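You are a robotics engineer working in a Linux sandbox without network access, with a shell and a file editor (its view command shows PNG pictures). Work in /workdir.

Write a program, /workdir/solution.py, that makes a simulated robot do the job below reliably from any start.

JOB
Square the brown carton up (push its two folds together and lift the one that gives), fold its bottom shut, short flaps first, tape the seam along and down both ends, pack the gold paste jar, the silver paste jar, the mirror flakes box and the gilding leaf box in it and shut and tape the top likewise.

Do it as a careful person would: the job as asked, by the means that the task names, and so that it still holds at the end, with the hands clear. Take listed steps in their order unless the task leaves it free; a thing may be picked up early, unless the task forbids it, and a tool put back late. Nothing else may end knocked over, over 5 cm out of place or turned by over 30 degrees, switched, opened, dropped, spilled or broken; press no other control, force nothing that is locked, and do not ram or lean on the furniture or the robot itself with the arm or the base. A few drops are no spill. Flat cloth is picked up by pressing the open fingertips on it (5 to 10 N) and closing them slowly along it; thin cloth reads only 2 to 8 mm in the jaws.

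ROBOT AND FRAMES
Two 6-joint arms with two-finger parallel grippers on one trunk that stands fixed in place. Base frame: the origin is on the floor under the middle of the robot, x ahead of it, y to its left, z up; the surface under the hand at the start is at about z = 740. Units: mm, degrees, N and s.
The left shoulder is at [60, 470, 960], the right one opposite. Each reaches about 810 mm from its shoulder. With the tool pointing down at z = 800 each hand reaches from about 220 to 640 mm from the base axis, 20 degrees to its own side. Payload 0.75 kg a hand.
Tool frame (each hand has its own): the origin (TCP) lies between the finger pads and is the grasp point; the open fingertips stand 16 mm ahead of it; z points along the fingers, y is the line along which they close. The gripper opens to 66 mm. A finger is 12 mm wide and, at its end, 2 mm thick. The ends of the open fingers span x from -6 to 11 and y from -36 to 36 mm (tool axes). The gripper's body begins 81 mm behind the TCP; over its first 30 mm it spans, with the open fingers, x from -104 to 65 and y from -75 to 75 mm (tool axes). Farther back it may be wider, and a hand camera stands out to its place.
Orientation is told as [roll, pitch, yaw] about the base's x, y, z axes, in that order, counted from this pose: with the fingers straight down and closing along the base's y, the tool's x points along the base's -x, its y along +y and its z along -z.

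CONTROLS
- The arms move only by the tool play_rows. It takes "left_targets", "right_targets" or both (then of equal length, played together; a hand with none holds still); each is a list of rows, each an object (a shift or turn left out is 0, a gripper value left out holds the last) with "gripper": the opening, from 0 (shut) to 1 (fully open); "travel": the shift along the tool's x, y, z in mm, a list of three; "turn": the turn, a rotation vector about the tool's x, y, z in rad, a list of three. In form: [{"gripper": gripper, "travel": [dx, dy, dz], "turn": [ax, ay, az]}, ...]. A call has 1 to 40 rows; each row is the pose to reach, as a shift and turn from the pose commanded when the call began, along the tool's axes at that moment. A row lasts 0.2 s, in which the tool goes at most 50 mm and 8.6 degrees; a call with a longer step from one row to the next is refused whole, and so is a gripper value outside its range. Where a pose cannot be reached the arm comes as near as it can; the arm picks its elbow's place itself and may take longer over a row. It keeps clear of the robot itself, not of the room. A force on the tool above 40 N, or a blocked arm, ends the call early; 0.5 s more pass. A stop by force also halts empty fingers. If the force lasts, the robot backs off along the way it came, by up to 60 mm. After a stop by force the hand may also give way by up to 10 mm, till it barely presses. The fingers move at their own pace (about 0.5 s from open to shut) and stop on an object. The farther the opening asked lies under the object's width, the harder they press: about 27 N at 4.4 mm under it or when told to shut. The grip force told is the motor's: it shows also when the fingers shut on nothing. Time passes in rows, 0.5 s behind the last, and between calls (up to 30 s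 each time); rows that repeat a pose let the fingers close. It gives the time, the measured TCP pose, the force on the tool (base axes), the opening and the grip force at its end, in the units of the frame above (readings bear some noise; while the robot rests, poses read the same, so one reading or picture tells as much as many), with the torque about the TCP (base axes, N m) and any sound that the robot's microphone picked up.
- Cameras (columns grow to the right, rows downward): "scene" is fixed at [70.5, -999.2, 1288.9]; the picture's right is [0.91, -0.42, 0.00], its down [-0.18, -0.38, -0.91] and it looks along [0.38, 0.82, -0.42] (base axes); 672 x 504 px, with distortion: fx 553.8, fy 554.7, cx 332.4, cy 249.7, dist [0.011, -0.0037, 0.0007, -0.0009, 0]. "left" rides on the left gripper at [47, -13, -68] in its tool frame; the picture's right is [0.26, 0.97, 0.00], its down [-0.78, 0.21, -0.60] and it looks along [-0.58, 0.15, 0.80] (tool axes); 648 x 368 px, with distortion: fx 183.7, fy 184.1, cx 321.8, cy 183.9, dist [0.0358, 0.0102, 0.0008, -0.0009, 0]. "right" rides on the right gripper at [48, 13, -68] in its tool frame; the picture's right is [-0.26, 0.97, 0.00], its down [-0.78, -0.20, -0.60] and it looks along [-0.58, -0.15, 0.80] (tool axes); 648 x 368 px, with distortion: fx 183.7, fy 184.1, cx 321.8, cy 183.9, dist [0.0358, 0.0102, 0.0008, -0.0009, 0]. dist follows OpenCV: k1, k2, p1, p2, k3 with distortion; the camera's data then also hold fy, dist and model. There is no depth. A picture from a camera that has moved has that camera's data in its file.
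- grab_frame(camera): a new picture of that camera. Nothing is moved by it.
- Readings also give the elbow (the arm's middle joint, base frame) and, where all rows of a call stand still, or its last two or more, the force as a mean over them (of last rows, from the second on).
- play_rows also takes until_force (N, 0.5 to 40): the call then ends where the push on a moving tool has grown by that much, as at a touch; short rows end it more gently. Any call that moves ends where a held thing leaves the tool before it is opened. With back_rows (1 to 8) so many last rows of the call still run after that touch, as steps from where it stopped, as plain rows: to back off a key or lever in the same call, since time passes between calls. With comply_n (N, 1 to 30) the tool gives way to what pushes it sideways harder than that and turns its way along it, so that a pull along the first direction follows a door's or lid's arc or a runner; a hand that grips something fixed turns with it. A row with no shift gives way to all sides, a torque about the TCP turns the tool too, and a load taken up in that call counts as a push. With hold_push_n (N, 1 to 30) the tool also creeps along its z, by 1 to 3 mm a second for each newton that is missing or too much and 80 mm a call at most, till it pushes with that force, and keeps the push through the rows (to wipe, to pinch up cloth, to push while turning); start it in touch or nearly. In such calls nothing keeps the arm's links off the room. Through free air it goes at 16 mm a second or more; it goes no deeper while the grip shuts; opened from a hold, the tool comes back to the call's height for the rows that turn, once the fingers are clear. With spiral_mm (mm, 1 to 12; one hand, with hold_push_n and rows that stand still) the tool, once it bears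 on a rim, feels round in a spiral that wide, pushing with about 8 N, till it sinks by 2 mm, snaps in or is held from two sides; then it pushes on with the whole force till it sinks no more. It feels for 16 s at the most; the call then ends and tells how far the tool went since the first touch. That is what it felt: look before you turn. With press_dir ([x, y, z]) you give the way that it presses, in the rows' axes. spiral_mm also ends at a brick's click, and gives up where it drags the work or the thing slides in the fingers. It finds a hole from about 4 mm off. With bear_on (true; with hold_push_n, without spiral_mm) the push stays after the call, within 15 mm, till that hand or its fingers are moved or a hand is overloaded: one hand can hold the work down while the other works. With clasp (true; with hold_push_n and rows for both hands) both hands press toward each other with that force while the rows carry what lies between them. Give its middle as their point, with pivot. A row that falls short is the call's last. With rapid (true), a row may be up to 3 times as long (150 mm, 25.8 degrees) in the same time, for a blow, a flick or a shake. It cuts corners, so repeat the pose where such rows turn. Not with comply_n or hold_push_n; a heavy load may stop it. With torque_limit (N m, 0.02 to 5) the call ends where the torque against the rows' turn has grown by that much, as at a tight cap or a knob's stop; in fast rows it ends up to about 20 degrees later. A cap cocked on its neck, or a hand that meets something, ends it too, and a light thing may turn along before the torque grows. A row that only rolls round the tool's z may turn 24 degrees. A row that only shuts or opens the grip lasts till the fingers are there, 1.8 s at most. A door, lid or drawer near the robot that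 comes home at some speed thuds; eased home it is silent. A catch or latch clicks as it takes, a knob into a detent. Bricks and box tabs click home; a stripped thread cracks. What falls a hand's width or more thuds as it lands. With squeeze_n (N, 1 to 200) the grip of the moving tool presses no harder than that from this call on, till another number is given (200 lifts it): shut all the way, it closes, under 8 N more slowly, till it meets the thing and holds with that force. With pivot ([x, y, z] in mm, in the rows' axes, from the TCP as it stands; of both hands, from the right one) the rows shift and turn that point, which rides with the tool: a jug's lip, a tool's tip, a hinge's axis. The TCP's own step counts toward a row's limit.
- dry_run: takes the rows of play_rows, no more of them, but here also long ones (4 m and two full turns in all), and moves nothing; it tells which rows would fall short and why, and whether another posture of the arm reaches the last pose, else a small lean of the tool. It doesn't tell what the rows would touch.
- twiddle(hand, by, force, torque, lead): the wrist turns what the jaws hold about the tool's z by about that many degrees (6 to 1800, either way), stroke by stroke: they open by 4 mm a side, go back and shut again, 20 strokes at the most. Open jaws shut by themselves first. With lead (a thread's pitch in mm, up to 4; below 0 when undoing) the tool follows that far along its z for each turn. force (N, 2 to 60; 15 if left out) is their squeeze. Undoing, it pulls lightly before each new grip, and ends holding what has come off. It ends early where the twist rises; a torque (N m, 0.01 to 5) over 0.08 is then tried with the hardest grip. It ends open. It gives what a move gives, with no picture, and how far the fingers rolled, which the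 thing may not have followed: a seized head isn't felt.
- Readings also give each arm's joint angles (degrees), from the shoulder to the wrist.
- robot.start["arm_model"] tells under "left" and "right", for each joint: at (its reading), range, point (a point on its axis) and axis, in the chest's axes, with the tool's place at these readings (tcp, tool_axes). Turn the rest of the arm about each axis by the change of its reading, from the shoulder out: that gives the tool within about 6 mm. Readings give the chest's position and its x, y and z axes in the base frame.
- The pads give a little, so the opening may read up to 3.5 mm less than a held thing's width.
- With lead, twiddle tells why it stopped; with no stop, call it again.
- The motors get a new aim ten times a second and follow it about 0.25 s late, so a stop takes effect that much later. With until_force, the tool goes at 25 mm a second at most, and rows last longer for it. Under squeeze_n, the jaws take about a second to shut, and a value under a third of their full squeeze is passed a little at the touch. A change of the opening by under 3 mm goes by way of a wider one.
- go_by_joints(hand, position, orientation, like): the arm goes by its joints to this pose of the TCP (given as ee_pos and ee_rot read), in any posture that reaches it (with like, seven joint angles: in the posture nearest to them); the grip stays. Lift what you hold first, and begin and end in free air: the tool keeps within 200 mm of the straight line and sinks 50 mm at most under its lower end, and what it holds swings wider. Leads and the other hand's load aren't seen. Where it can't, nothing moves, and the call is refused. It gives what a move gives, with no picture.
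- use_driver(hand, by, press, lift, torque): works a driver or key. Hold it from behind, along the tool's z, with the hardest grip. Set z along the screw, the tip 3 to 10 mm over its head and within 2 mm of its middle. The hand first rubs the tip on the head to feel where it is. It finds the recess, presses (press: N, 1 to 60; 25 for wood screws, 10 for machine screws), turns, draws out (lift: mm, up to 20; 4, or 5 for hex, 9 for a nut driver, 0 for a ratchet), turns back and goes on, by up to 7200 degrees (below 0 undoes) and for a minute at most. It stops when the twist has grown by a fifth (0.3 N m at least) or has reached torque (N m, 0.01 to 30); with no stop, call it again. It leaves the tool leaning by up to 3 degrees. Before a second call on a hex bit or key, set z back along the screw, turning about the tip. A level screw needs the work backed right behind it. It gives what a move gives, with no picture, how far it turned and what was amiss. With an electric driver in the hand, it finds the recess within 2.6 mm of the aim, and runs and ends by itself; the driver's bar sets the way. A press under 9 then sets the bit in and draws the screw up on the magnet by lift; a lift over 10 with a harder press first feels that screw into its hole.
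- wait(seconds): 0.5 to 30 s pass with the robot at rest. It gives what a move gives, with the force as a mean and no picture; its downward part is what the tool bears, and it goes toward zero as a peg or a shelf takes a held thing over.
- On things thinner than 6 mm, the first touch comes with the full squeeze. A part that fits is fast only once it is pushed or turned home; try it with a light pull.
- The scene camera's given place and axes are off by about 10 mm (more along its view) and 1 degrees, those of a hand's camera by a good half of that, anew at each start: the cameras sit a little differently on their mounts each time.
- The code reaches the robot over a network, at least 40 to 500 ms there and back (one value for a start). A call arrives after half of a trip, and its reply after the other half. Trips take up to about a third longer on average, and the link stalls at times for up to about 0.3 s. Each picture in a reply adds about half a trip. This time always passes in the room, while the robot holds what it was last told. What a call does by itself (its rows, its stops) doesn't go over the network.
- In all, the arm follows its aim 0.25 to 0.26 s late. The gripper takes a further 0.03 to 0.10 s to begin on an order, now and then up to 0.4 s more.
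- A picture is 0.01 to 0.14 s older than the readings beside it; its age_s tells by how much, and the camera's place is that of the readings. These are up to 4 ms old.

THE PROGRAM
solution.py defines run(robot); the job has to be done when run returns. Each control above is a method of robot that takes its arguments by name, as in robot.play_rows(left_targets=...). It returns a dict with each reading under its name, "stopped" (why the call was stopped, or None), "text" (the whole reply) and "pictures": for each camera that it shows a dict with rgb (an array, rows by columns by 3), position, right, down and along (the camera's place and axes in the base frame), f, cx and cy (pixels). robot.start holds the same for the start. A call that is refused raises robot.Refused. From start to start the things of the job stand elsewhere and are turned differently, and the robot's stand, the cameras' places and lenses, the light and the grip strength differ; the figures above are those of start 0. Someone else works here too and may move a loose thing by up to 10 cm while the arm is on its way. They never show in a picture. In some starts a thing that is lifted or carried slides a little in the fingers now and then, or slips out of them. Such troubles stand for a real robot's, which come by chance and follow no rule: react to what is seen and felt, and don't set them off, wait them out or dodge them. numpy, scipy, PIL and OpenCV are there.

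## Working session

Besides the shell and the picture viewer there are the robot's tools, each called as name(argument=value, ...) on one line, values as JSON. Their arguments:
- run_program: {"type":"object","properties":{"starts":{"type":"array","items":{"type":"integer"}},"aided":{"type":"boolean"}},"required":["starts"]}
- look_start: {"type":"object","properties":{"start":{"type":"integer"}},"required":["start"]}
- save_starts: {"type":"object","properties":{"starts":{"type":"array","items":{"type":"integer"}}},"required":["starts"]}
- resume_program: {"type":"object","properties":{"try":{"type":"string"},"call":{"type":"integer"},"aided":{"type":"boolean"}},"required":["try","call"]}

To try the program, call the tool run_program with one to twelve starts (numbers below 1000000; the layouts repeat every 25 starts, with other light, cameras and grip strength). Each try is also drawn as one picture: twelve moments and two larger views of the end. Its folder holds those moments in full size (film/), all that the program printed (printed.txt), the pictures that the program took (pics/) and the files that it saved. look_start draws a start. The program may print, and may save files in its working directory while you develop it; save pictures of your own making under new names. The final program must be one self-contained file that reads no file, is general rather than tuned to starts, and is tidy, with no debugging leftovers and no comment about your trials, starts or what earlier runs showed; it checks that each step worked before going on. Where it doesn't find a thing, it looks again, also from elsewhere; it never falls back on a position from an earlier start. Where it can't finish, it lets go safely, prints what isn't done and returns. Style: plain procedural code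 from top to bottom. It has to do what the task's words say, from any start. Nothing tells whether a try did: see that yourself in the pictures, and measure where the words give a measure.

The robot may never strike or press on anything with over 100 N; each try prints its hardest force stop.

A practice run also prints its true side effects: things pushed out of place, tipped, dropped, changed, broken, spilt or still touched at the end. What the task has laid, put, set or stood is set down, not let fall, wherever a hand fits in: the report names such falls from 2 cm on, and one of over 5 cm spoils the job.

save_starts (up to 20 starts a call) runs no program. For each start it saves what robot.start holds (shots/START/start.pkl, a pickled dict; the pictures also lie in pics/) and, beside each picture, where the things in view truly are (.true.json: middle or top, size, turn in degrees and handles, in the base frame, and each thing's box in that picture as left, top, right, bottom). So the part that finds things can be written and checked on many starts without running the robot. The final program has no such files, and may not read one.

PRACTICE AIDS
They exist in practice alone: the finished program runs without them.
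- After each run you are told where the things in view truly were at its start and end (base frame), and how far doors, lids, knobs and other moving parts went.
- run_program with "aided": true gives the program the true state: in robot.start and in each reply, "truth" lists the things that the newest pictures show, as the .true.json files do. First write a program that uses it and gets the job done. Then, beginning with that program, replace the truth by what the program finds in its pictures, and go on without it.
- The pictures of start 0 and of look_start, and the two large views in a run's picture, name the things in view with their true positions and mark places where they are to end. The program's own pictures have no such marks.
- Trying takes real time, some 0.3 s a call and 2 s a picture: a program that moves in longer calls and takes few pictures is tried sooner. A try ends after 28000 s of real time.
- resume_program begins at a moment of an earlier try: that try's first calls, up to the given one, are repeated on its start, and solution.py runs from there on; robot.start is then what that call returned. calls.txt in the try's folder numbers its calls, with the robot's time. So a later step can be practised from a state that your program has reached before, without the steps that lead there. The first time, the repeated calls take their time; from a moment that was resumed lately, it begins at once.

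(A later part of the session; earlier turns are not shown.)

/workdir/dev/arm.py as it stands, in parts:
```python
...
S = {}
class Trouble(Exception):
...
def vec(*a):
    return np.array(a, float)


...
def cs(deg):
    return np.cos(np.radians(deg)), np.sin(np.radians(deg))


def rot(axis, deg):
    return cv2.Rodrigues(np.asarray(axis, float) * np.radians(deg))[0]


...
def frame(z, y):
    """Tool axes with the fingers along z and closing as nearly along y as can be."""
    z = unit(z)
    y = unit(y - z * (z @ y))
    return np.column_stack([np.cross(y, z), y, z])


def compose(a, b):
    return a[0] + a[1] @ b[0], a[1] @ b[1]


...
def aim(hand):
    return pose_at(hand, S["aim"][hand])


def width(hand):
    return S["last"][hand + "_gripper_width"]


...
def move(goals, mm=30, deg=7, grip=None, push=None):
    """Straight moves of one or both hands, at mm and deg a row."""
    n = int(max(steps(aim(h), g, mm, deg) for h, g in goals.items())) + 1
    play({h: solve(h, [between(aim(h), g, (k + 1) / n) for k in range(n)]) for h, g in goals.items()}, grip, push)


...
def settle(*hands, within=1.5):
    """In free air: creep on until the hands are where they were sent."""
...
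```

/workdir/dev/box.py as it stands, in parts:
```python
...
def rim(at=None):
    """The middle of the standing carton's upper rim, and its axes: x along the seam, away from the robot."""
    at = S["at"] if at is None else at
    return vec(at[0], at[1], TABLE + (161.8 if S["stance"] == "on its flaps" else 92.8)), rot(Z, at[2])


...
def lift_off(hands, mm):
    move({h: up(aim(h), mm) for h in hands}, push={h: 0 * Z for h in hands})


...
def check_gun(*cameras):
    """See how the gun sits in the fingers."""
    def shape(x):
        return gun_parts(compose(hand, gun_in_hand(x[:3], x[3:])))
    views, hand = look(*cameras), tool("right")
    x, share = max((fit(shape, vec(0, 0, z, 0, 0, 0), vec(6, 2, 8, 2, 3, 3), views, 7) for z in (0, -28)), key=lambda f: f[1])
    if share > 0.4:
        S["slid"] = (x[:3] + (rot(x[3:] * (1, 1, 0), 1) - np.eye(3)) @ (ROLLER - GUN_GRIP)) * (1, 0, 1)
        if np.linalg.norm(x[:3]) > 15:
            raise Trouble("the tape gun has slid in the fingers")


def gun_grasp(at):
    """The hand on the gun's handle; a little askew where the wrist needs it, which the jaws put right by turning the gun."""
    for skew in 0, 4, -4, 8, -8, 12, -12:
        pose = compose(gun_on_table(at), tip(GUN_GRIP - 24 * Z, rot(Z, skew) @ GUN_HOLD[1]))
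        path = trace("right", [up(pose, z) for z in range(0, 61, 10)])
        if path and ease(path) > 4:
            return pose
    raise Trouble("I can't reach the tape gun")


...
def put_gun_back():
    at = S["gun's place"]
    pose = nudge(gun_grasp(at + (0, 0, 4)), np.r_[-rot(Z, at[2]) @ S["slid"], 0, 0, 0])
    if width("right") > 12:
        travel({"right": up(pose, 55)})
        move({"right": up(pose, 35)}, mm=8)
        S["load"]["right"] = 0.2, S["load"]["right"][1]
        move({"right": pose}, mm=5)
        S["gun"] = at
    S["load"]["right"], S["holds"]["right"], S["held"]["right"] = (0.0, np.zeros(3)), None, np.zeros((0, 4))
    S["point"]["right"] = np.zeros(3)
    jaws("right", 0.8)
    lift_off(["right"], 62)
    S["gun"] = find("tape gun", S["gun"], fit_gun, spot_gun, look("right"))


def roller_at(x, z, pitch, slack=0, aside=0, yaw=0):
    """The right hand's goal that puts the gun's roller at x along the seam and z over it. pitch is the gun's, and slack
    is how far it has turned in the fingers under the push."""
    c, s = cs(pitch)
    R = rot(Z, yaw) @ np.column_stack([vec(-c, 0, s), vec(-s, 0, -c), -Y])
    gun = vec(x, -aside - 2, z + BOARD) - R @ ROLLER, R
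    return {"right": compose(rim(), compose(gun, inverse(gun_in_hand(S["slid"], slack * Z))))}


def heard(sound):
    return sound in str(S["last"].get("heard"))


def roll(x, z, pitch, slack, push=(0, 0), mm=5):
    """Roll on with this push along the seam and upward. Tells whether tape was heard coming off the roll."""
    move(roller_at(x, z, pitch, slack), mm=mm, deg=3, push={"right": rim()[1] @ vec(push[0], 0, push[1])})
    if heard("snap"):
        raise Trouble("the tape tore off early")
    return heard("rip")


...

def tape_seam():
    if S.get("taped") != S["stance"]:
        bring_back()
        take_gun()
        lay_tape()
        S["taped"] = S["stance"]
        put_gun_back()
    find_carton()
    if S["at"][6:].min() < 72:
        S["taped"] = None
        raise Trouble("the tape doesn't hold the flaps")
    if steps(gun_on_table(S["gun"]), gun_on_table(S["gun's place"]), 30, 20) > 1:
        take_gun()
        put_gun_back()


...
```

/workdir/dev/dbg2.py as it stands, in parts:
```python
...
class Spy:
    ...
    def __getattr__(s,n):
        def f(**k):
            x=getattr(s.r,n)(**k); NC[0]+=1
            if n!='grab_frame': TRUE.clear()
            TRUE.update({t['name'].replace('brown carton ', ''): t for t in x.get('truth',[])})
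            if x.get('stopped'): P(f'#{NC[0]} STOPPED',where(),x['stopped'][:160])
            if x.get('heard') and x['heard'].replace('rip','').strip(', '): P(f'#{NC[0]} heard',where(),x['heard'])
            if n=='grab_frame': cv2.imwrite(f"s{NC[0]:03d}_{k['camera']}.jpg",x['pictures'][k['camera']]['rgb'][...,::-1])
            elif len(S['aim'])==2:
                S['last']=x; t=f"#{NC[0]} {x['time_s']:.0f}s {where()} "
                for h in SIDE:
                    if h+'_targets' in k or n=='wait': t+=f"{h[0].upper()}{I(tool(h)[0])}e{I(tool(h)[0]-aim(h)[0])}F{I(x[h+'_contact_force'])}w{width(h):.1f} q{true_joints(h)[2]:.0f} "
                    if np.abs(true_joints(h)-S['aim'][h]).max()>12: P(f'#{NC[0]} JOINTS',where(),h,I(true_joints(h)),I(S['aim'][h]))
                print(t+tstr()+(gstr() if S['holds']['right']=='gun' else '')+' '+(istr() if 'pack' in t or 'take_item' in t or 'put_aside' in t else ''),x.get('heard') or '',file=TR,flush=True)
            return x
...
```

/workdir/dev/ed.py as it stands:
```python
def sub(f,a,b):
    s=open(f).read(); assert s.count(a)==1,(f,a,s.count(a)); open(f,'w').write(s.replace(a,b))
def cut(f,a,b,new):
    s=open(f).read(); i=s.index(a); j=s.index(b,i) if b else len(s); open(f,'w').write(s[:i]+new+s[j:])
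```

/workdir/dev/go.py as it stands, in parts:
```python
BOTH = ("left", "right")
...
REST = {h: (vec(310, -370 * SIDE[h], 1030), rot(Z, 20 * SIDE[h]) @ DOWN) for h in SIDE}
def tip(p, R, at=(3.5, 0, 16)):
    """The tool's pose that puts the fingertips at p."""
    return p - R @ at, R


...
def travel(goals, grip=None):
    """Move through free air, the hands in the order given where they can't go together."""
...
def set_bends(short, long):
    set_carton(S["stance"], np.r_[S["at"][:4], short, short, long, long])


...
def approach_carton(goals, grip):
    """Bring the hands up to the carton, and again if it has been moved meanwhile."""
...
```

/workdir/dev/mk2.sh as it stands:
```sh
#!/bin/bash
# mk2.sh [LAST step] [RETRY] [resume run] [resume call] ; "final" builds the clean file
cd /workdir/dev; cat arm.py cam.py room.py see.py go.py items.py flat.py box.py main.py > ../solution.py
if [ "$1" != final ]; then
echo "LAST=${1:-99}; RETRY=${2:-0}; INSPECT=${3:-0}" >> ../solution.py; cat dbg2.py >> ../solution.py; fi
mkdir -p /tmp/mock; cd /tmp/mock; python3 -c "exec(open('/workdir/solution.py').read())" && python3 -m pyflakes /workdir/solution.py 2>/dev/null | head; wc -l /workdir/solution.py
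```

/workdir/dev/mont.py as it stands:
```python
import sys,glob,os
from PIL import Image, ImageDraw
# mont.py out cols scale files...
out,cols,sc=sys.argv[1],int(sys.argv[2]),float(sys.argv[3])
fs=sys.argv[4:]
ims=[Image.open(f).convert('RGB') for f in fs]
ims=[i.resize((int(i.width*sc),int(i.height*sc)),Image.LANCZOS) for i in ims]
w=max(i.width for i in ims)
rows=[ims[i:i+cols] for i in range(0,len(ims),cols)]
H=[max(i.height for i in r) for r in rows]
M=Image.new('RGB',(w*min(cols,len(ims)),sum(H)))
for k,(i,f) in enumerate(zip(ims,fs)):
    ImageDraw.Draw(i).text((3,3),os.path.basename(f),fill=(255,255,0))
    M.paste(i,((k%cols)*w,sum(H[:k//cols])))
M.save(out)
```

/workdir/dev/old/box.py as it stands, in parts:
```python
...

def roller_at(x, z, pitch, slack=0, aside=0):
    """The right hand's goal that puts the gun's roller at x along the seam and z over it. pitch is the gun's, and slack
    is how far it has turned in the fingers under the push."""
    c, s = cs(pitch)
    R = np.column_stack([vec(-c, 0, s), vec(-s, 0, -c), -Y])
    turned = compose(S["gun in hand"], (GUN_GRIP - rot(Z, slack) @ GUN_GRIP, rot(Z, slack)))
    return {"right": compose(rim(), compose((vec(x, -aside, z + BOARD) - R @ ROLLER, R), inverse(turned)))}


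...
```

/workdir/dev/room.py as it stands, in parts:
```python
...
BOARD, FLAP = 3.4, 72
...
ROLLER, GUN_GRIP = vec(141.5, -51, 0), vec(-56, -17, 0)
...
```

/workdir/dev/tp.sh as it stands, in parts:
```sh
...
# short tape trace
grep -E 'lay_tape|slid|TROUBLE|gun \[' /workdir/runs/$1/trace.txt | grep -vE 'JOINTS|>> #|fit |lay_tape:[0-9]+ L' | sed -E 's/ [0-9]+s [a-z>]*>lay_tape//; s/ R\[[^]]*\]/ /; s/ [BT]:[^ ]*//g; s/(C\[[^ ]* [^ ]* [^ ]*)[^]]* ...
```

```bash
cd /workdir/dev; python3 - <<'E'
exec(open('ed.py').read())
sub('box.py',"def roller_at(x, z, pitch, slack=0, aside=0, yaw=0):","def roller_at(x, z, pitch, slack=0, aside=0):")
sub('box.py',"    R = rot(Z, yaw) @ np.column_stack","    R = rot(Z, -x / 60) @ np.column_stack")
sub('box.py',"-aside - 2,","-aside,")
cut('box.py','    if share > 0.4:\n        S["slid"]','def gun_grasp','''    if share > 0.4 and np.linalg.norm(x[:3]) > 15:
        S["slid"] = x[:3]
        raise Trouble("the tape gun has slid in the fingers")
    S["slid"] = (share > 0.4) * (x[:3] + (rot(Y, x[4]) - np.eye(3)) @ (ROLLER - GUN_GRIP)) * (0.5, 0, 0.5)


''')
cut('box.py','def roll(','def tape_seam','''def holding(spot, z):
    """The left hand's goal on the shut flaps: open across the seam, or shut beside it."""
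    if spot == "across":
        return {"left": compose(rim(), tip(vec(-30, 0, z + BOARD), frame(vec(cs(50)[1], 0, -cs(50)[0]), Y), (9, 0, 16)))}
    return {"left": tip(rim()[0] + rim()[1] @ vec(0, 58, z + BOARD), frame(vec(0, -cs(62)[1], -cs(62)[0]), X), (9, 0, 16))}


def roll(x, z, pitch, slack, along=0, down=0, mm=5):
    """Roll on with this push, which the left hand meets. Tells whether tape was heard to take."""
    F = rim()[1]
    move({"left": aim("left"), **roller_at(x, z, pitch, slack)}, mm=mm, deg=3,
         push={"left": F @ vec(-0.7 * along, 0, -16), "right": F @ vec(along, 0, -down)})
    if heard("snap"):
        raise Trouble("the tape tore off early")
    return heard("rip")


def press_on_wall(x, z0, z1, pitch):
    """Roll a stretch of an end wall, harder each time, until the tape takes. Gives the push."""
    end = np.sign(x)
    roll(x, z0, pitch, 6 * end, -2 * end, mm=4)
    for along in -end * vec(8, 9.5, 11):
        if roll(x, z0, pitch, 6 * end, along) | roll(x, z1, pitch, 6 * end, along):
            return along
    raise Trouble("the tape didn't stick to the carton's end")


def lay_tape():
    """The left hand holds the flaps down while the gun rolls up the far end, along the seam and down the near end, and cuts.
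    The gun's side plate would catch on the near wall's edge, so the roller passes that at a distance."""
    approach_carton(lambda: {**holding("across", 85), **roller_at(145, -40, -100, aside=60)}, {"left": 1})
    check_gun(*BOTH, "scene")
    settle("left")
    move(holding("across", 2), mm=6, push={"left": -8 * Z})
    move(holding("across", -1), mm=1, push={"left": -16 * Z})
    roll(130, -55, -98, 0, mm=12)
    along = press_on_wall(114, -55, -24, -103)
    roll(114, -3, -103, 6, along)
    roll(108, 14, -104, 5, -3, mm=3)
    roll(84, 14, -105, 2)
    roll(80, 11, -105, 2, down=9, mm=2)
    roll(38, 11, -105, 3, down=9)
    move(holding("across", 40), mm=10, push={"left": 0 * Z})
    set_bends(90, 90)
    travel(holding("beside", 35), {"left": 0})
    move(holding("beside", -1), mm=4, push={"left": -16 * Z})
    if not roll(-76, 11, -105, 3, down=9, mm=6):
        raise Trouble("the tape didn't stick to the seam")
    roll(-86, 11, -140, 6, down=9, mm=10)
    roll(-98, 11, -140, 6, down=8)
    roll(-102, 14, -140, 0)
    roll(-128, 10, -145, 0)
    roll(-130, -22, -149, 0)
    roll(-120, -23, -149, 0)
    press_on_wall(-115, -22, -46, -145)
    for pitch in -135, -128, -120, -112, -104:
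        move(roller_at(-116 - 0.3 * max(0, pitch + 132), -43, pitch, -6), mm=10, deg=3)
        if heard("snap"):
            break
    else:
        raise Trouble("the tape wasn't cut")
    move({"left": aim("left"), **roller_at(-145, -41, -125, -3)}, mm=8, push={"left": -10 * Z, "right": 0 * Z})
    move(roller_at(-140, 60, -100))
    lift_off(["left"], 40)
    travel({"left": REST["left"]})


''')
sub('box.py','gun_grasp(at + (0, 0, 4))','gun_grasp(at)')
sub('dbg2.py',"w{width(h):.1f}","w{width(h):.1f}{'g%d'%x[h+'_grasp_force'] if 'take_gun' in t else ''}")
E
sed -i "s/|lay_tape:\[0-9\]+ L'/|L\\\\[[^R]*C\\\\['/; s/s\/ R\\\\\[\[^\]\]\*\\\\\]\/ \/;/s\/ (L\\\\[.*)?R\\\\[[^]]*\\\\]\/ \/;/" tp.sh; cat tp.sh; ./mk2.sh 4 0 1; python3 mock2.py 0 | cut -c1-600; grep -E 'put_gun_back' ../runs/049_start50/trace.txt | cut -c1-220
```

```text
#!/bin/bash
# short tape trace
grep -E 'lay_tape|slid|TROUBLE|gun \[' /workdir/runs/$1/trace.txt | grep -vE 'JOINTS|>> #|fit |L\[[^R]*C\[' | sed -E 's/ [0-9]+s [a-z>]*>lay_tape//; s/ (L\[.*)?R\[[^]]*\]/ /; s/ [BT]:[^ ]*//g; s/(C\[[^ ]* [^ ]* [^ ]*)[^]]*/\1/' | cut -c1-150
1945 /workdir/solution.py
L0 cpu6 sim720 calls326 pics113 [gil l [403 119]>[490 220]]; [slide [430   0 -78]]; [raise [432 -10 -78]]; arms4 tape_seam>lay_tape>travel:309; arms2 shut_flaps>hold_short_and_fold_long:139; arms4 shut_flaps>hold_short_and_fold_long>fold:37
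>> #217 JOINTS tape>put_gun_back:1575 right [9 -24 98 6 68 129] [-7 4 154 150 18 17]
#217 400s tape>put_gun_back:1575 R[392 -396 1189]e[18 83 369]F[6 2 -1]w22 q98 C[382 -33 -15 90 116 0] B:,90,90,90 T:,0,1, gun[9 -3 -1][0 3 -1] roller[238 -173 253]  
#218 407s tape>put_gun_back:1575 R[374 -479 822]e[1 0 2]F[1 -1 -1]w22 q154 C[382 -33 -15 90 116 0] B:,90,90,90 T:,,1,0 gun[5 1 -1][-1 4 -1] roller[319 -385 -112]  
#219 409s tape>put_gun_back:1576 R[373 -480 800]e[-1 -1 0]F[1 0 0]w22 q154 C[382 -33 -15 90 116 0] B:,90,90,90 T:,,1,0 gun[5 1 -1][1 5 -1] roller[316 -387 -138]  
#220 411s tape>put_gun_back:1578 R[374 -480 766]e[0 -1 2]F[-4 0 4]w22 q153 C[382 -33 -15 90 116 0] B:,90,90, T:,,1,0 gun[2 2 0][-1 -5 -1] roller[319 -382 -136]  
#221 412s tape>put_gun_back:1581 R[376 -481 767]e[2 -2 2]F[-3 -1 4]w53 q153 C[382 -33 -15 90 116 0] B:,90,90, T:,,1,0  
#222 414s tape>put_gun_back:1582 R[374 -480 827]e[0 -1 0]F[-1 -1 -5]w53 q154 C[382 -33 -15 90 116 0] B:,90,90,90 T:,,1,0  
```

resume_program(try="047_start50", call=169, aided=true)

```text
start 50: the program ran to its end; ended at 439 s after 69 calls; force stops 0; side effects: none; picture: runs/052_start50/film.png
truly, at the start (base frame, mm): gold paste jar middle [598.0, 205.0, 758.0], turned -50.0 degrees; brown carton inside top [293.0, -78.0, 813.0], turned -74.0 degrees; silver paste jar middle [368.0, 260.0, 758.0], turned -60.0 degrees; mirror flakes box middle [598.0, 105.0, 757.0], turned -165.0 degrees; gilding leaf box middle [406.0, 113.0, 754.0], turned -152.0 degrees; brown carton left wall middle [323.0, -38.0, 748.0], turned to 2.0 degrees (shut 90.0, open 0.0); brown carton back wall middle [371.0, -202.0, 751.0], turned to 178.0 degrees (shut 90.0, open 0.0); brown carton left bottom flap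 middle [248.0, -60.0, 748.0], turned to 0.0 degrees (shut 90.0, open 0.0); brown carton front bottom flap middle [253.0, -90.0, 742.0], turned to 0.0 degrees (shut 90.0, open 0.0); brown carton left top flap middle [397.0, -17.0, 748.0], turned to 0.0 degrees (shut 90.0, open 0.0); brown carton front top flap middle [409.0, -44.0, 742.0], turned to 0.0 degrees (shut 90.0, open 0.0); brown carton back bottom flap middle [293.0, -224.0, 751.0], turned to 0.0 degrees (shut 90.0, open 0.0); brown carton back top flap middle [449.0, -179.0, 751.0], turned to 0.0 degrees (shut 90.0, open 0.0); brown carton right wall middle [379.0, -231.0, 744.0], turned to 2.0 degrees (shut 90.0, open 0.0); brown carton right bottom flap middle [305.0, -252.0, 744.0], turned to -0.0 degrees (shut 90.0, open 0.0); brown carton right top flap middle [454.0, -209.0, 744.0], turned to -0.0 degrees (shut 90.0, open 0.0)
truly, at the end (base frame, mm): brown carton middle [397.0, 35.0, 856.0], turned 165.0 degrees; gold paste jar middle [598.0, 205.0, 758.0], turned -50.0 degrees; brown carton inside top [378.0, -35.0, 896.0], turned 165.0 degrees; silver paste jar middle [368.0, 260.0, 758.0], turned -60.0 degrees; mirror flakes box middle [598.0, 105.0, 757.0], turned -165.0 degrees; gilding leaf box middle [493.0, 215.0, 754.0], turned 149.0 degrees; brown carton right wall middle [281.0, -8.0, 856.0], turned to 91.2 degrees (shut 90.0, open 0.0); brown carton right bottom flap middle [316.0, -17.0, 898.0], turned to 90.0 degrees (shut 90.0, open 0.0); brown carton right top flap middle [281.0, -8.0, 779.0], turned to 0.0 degrees (shut 90.0, open 0.0); brown carton back bottom flap middle [372.0, -70.0, 902.0], turned to 90.1 degrees (shut 90.0, open 0.0); brown carton front bottom flap middle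 [388.0, 0.0, 902.0], turned to 90.3 degrees (shut 90.0, open 0.0); brown carton back wall middle [362.0, -105.0, 856.0], turned to 88.8 degrees (shut 90.0, open 0.0); brown carton back top flap middle [362.0, -104.0, 775.0], turned to 0.9 degrees (shut 90.0, open 0.0); brown carton left bottom flap middle [443.0, -54.0, 898.0], turned to 90.0 degrees (shut 90.0, open 0.0); brown carton front top flap middle [397.0, 35.0, 775.0], turned to -0.0 degrees (shut 90.0, open 0.0); brown carton left wall middle [478.0, -62.0, 856.0], turned to 91.2 degrees (shut 90.0, open 0.0)
truly, parts that move: brown carton left wall turns from 90 (shut) to 0 (open) degrees: 2 at the start, 2 to 91.2 on the way, 91.2 at the end; brown carton back wall turns from 90 (shut) to 0 (open) degrees: 178 at the start, 88.8 to 178 on the way, 88.8 at the end; brown carton left bottom flap turns from 90 (shut) to 0 (open) degrees: 0 at the start, 0 to 90 on the way, 90 at the end; brown carton front bottom flap turns from 90 (shut) to 0 (open) degrees: 0 at the start, 0 to 90.3 on the way, 90.3 at the end; brown carton left top flap turns from 90 (shut) to 0 (open) degrees: 0 at the start, 0 to 0 on the way, 0 at the end; brown carton front top flap turns from 90 (shut) to 0 (open) degrees: 0 at the start, 0 to 0.9 on the way, -0 at the end; brown carton back bottom flap turns from 90 (shut) to 0 (open) degrees: 0 at the start, 0 to 90.3 on the way, 90.1 at the end; brown carton back top flap turns from 90 (shut) to 0 (open) degrees: 0 at the start, 0 to 0.9 on the way, 0.9 at the end
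halt
```

```bash
cd /workdir; dev/tp.sh 052_start50; python3 dev/mont.py v/m.png 2 0.8 runs/052*/end*.png
```

```text
>>   #171 gun [443 -460 -4] moved[1 0 0] sh0.58 err[ 0.  -1.7  1.1]
>>   #180 slid [0 0 0]  gun[-1 2 -1][0 2 1] roller[314 -426 -127]
#181:1631 e[2 -1 -4]F[-10 -5 -8]w21.6 q71 C[382 -33 -15] gun[2 3 -4][-2 1 1] roller[154 -57 -46]  
>>   #187 slid [1 0 -5]  gun[2 3 -4][-2 1 1] roller[152 -57 -46]
#190:1636 e[1 -2 -4]F[-11 -8 -9]w21.6 q59 C[382 -33 -15] gun[2 2 -3][-3 1 0] roller[134 -4 -59]  
#191:1637 e[2 -1 -2]F[6 4 -1]w21.6 q59 C[382 -33 -15] gun[2 2 -3][0 1 0] roller[135 1 -58]  
#192:1637 e[4 -3 -4]F[14 8 -1]w22.0 q66 C[382 -33 -15] gun[2 3 -3][-2 1 3] roller[116 -3 -60]  
#193:1637 e[3 -2 -4]F[4 0 -5]w22.0 q66 C[382 -33 -15] gun[2 3 -3][-2 1 4] roller[116 -3 -60]  
#194:1637 e[-4 4 -4]F[13 6 -3]w22.3 q66 C[381 -33 -15] gun[4 3 -3][-4 1 6] roller[116 1 -62]  
#195:1637 e[-6 5 -5]F[-6 -9 -10]w22.3 q60 C[380 -32 -14] gun[3 4 -3][-2 2 6] roller[114 5 -31]  rip
#196:1638 e[-5 4 -4]F[7 2 -3]w22.3 q60 C[380 -32 -14] gun[4 4 -3][-5 1 6] roller[114 2 -31]  
#197:1638 e[-5 4 -3]F[-7 -10 -11]w22.3 q54 C[380 -32 -14] gun[4 4 -4][-2 1 6] roller[114 3 -9]  
#198:1639 e[-5 4 -2]F[10 4 1]w22.3 q54 C[380 -32 -14] gun[4 4 -3][-3 1 6] roller[113 2 -8]  
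#199:1639 e[-2 3 -4]F[2 2 -8]w22.0 q53 C[380 -32 -14] gun[3 3 -4][-2 2 5] roller[104 5 8]  rip
#200:1640 e[1 -1 -1]F[10 10 3]w22.0 q62 C[380 -32 -14] gun[4 3 -3][-1 3 2] roller[89 5 11]  
#201:1641 e[1 -1 -1]F[2 0 -3]w21.6 q62 C[380 -32 -14] gun[4 2 -3][-1 3 2] roller[89 5 11]  
#202:1641 e[2 -1 2]F[9 7 9]w21.6 q63 C[380 -32 -14] gun[4 3 -3][-1 2 1] roller[87 6 10]  rip
#203:1642 e[4 -3 1]F[8 7 9]w21.6 q69 C[380 -32 -15] gun[4 3 -3][-2 1 2] roller[47 -3 10]  rip
#207:1647 e[4 -1 0]F[6 7 6]w21.6 q79 C[380 -32 -15] gun[2 3 -3][-2 1 2] roller[-69 -2 10]  rip, rip, rip
#208:1649 e[2 0 -3]F[3 -1 2]w22.3 q93 C[380 -32 -15] gun[1 2 -2][-2 0 6] roller[-80 -5 11]  rip
#209:1650 e[2 -1 -3]F[3 -8 -2]w22.3 q92 C[380 -32 -15] gun[2 2 -2][-3 1 6] roller[-91 -4 10]  rip
#210:1651 e[1 1 -1]F[1 -4 -3]w22.0 q92 C[380 -32 -15] gun[3 1 -1][-1 2 -1] roller[-102 3 9]  
#211:1652 e[1 1 -3]F[3 -8 -5]w22.0 q91 C[380 -32 -15] gun[3 1 -1][0 1 -3] roller[-134 1 -2]  
#212:1653 e[2 0 -2]F[0 1 -1]w22.0 q94 C[380 -32 -14] gun[4 0 -1][-1 2 -3] roller[-136 3 -36]  
#213:1654 e[1 0 -3]F[-3 9 -5]w22.0 q96 C[380 -32 -14] gun[4 0 -1][-1 2 -4] roller[-127 2 -38]  
#214:1655 e[-2 0 -5]F[-5 10 -6]w22.3 q97 C[380 -32 -15] gun[4 -1 0][2 1 -6] roller[-118 1 -33]  
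#215:1655 e[0 0 -2]F[-9 11 -5]w22.7 q97 C[380 -32 -15] gun[4 -2 0][2 0 -7] roller[-119 -1 -33]  rip
#216:1655 e[1 1 3]F[-8 2 1]w23.0 q98 C[380 -32 -15] gun[3 -2 1][3 0 -7] roller[-120 0 -53]  rip
#217:1657 e[4 0 -3]F[-5 3 -9]w23.4 q98 C[379 -33 -14] gun[4 -2 1][4 0 -8] roller[-120 -2 -55]  
#218:1657 e[3 0 -1]F[-6 4 -8]w23.8 q98 C[379 -33 -14] gun[4 -3 1][6 -1 -8] roller[-124 -2 -53]  snap
#219:1662 e[1 1 -1]F[0 4 -8]w22.0 q95 C[379 -33 -14] gun[5 -1 1][6 -1 -5] roller[-150 -3 -50]  
#220:1663 e[0 0 -3]F[-3 -9 -10]w22.0 q69 C[379 -33 -14] gun[4 1 -1][5 -1 -5] roller[-155 -6 54]  
>>   #229 gun [446 -470 -11] moved[3 -10 -7] sh0.58 err[ 0.5 -2.3  1.1]
```

View /workdir/v/m.png

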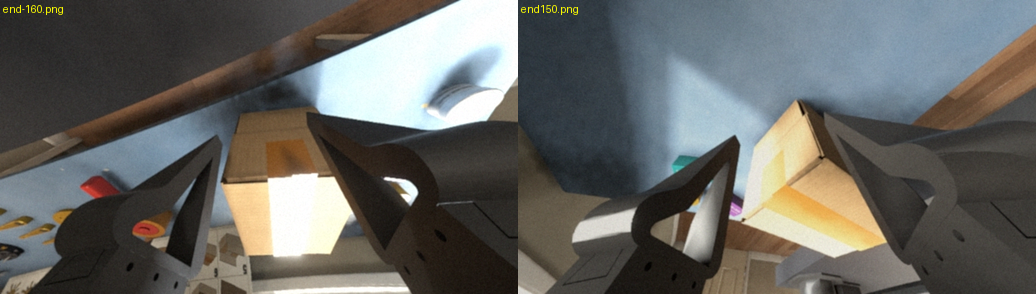

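```bash
cd /workdir/dev; ls; wc -l arm.py cam.py room.py see.py go.py items.py flat.py box.py main.py dbg2.py; cat mk2.sh; ls ../runs/052_start50
```

```text
a1.py
a10.py
a11.py
a12.py
a13.py
a2.py
a3.py
a4.py
a5.py
a6.py
a7.py
a8.py
a9.py
arm.py
box.py
cam.py
crop.py
dbg.py
dbg2.py
e1.py
e10.py
e11.py
e12.py
e13.py
e14.py
e15.py
e16.py
e17.py
e18.py
e19.py
e2.py
e20.py
e21.py
e22.py
e23.py
e24.py
e25.py
e26.py
e27.py
e28.py
e29.py
e3.py
e30.py
e31.py
e32.py
e33.py
e34.py
e4.py
e5.py
e6.py
e7.py
e8.py
e9.py
ed.py
flat.py
g1.py
go.py
h.py
hm.py
items.py
kin.py
lay.py
lib0.py
main.py
mk.sh
mk2.sh
mock.py
mock2.py
mont.py
o.sh
off.py
old
p1.py
p2.py
p3.py
p4.py
p5.py
p6.py
p7.py
p8.py
rd.py
room.py
see.py
t1.py
t2.py
t3.py
t4.py
t5.py
t6.py
tp.sh
tr.sh
vis0.py
vo.py
x1.py
  308 arm.py
   46 cam.py
  129 room.py
  308 see.py
  209 go.py
  134 items.py
  202 flat.py
  433 box.py
   46 main.py
  129 dbg2.py
 1944 total
#!/bin/bash
# mk2.sh [LAST step] [RETRY] [resume run] [resume call] ; "final" builds the clean file
cd /workdir/dev; cat arm.py cam.py room.py see.py go.py items.py flat.py box.py main.py > ../solution.py
if [ "$1" != final ]; then
echo "LAST=${1:-99}; RETRY=${2:-0}; INSPECT=${3:-0}" >> ../solution.py; cat dbg2.py >> ../solution.py; fi
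mkdir -p /tmp/mock; cd /tmp/mock; python3 -c "exec(open('/workdir/solution.py').read())" && python3 -m pyflakes /workdir/solution.py 2>/dev/null | head; wc -l /workdir/solution.py
calls.txt
end-160.png
end150.png
film
film.png
fits.pkl
out.txt
pics
printed.txt
s171_right.jpg
s179_right.jpg
s180_scene.jpg
s182_left.jpg
s183_right.jpg
s184_scene.jpg
s185_left.jpg
s186_right.jpg
s187_scene.jpg
s229_right.jpg
s231_left.jpg
s232_right.jpg
s233_scene.jpg
s236_right.jpg
s238_right.jpg
solution.py
states.pkl
trace.txt
```

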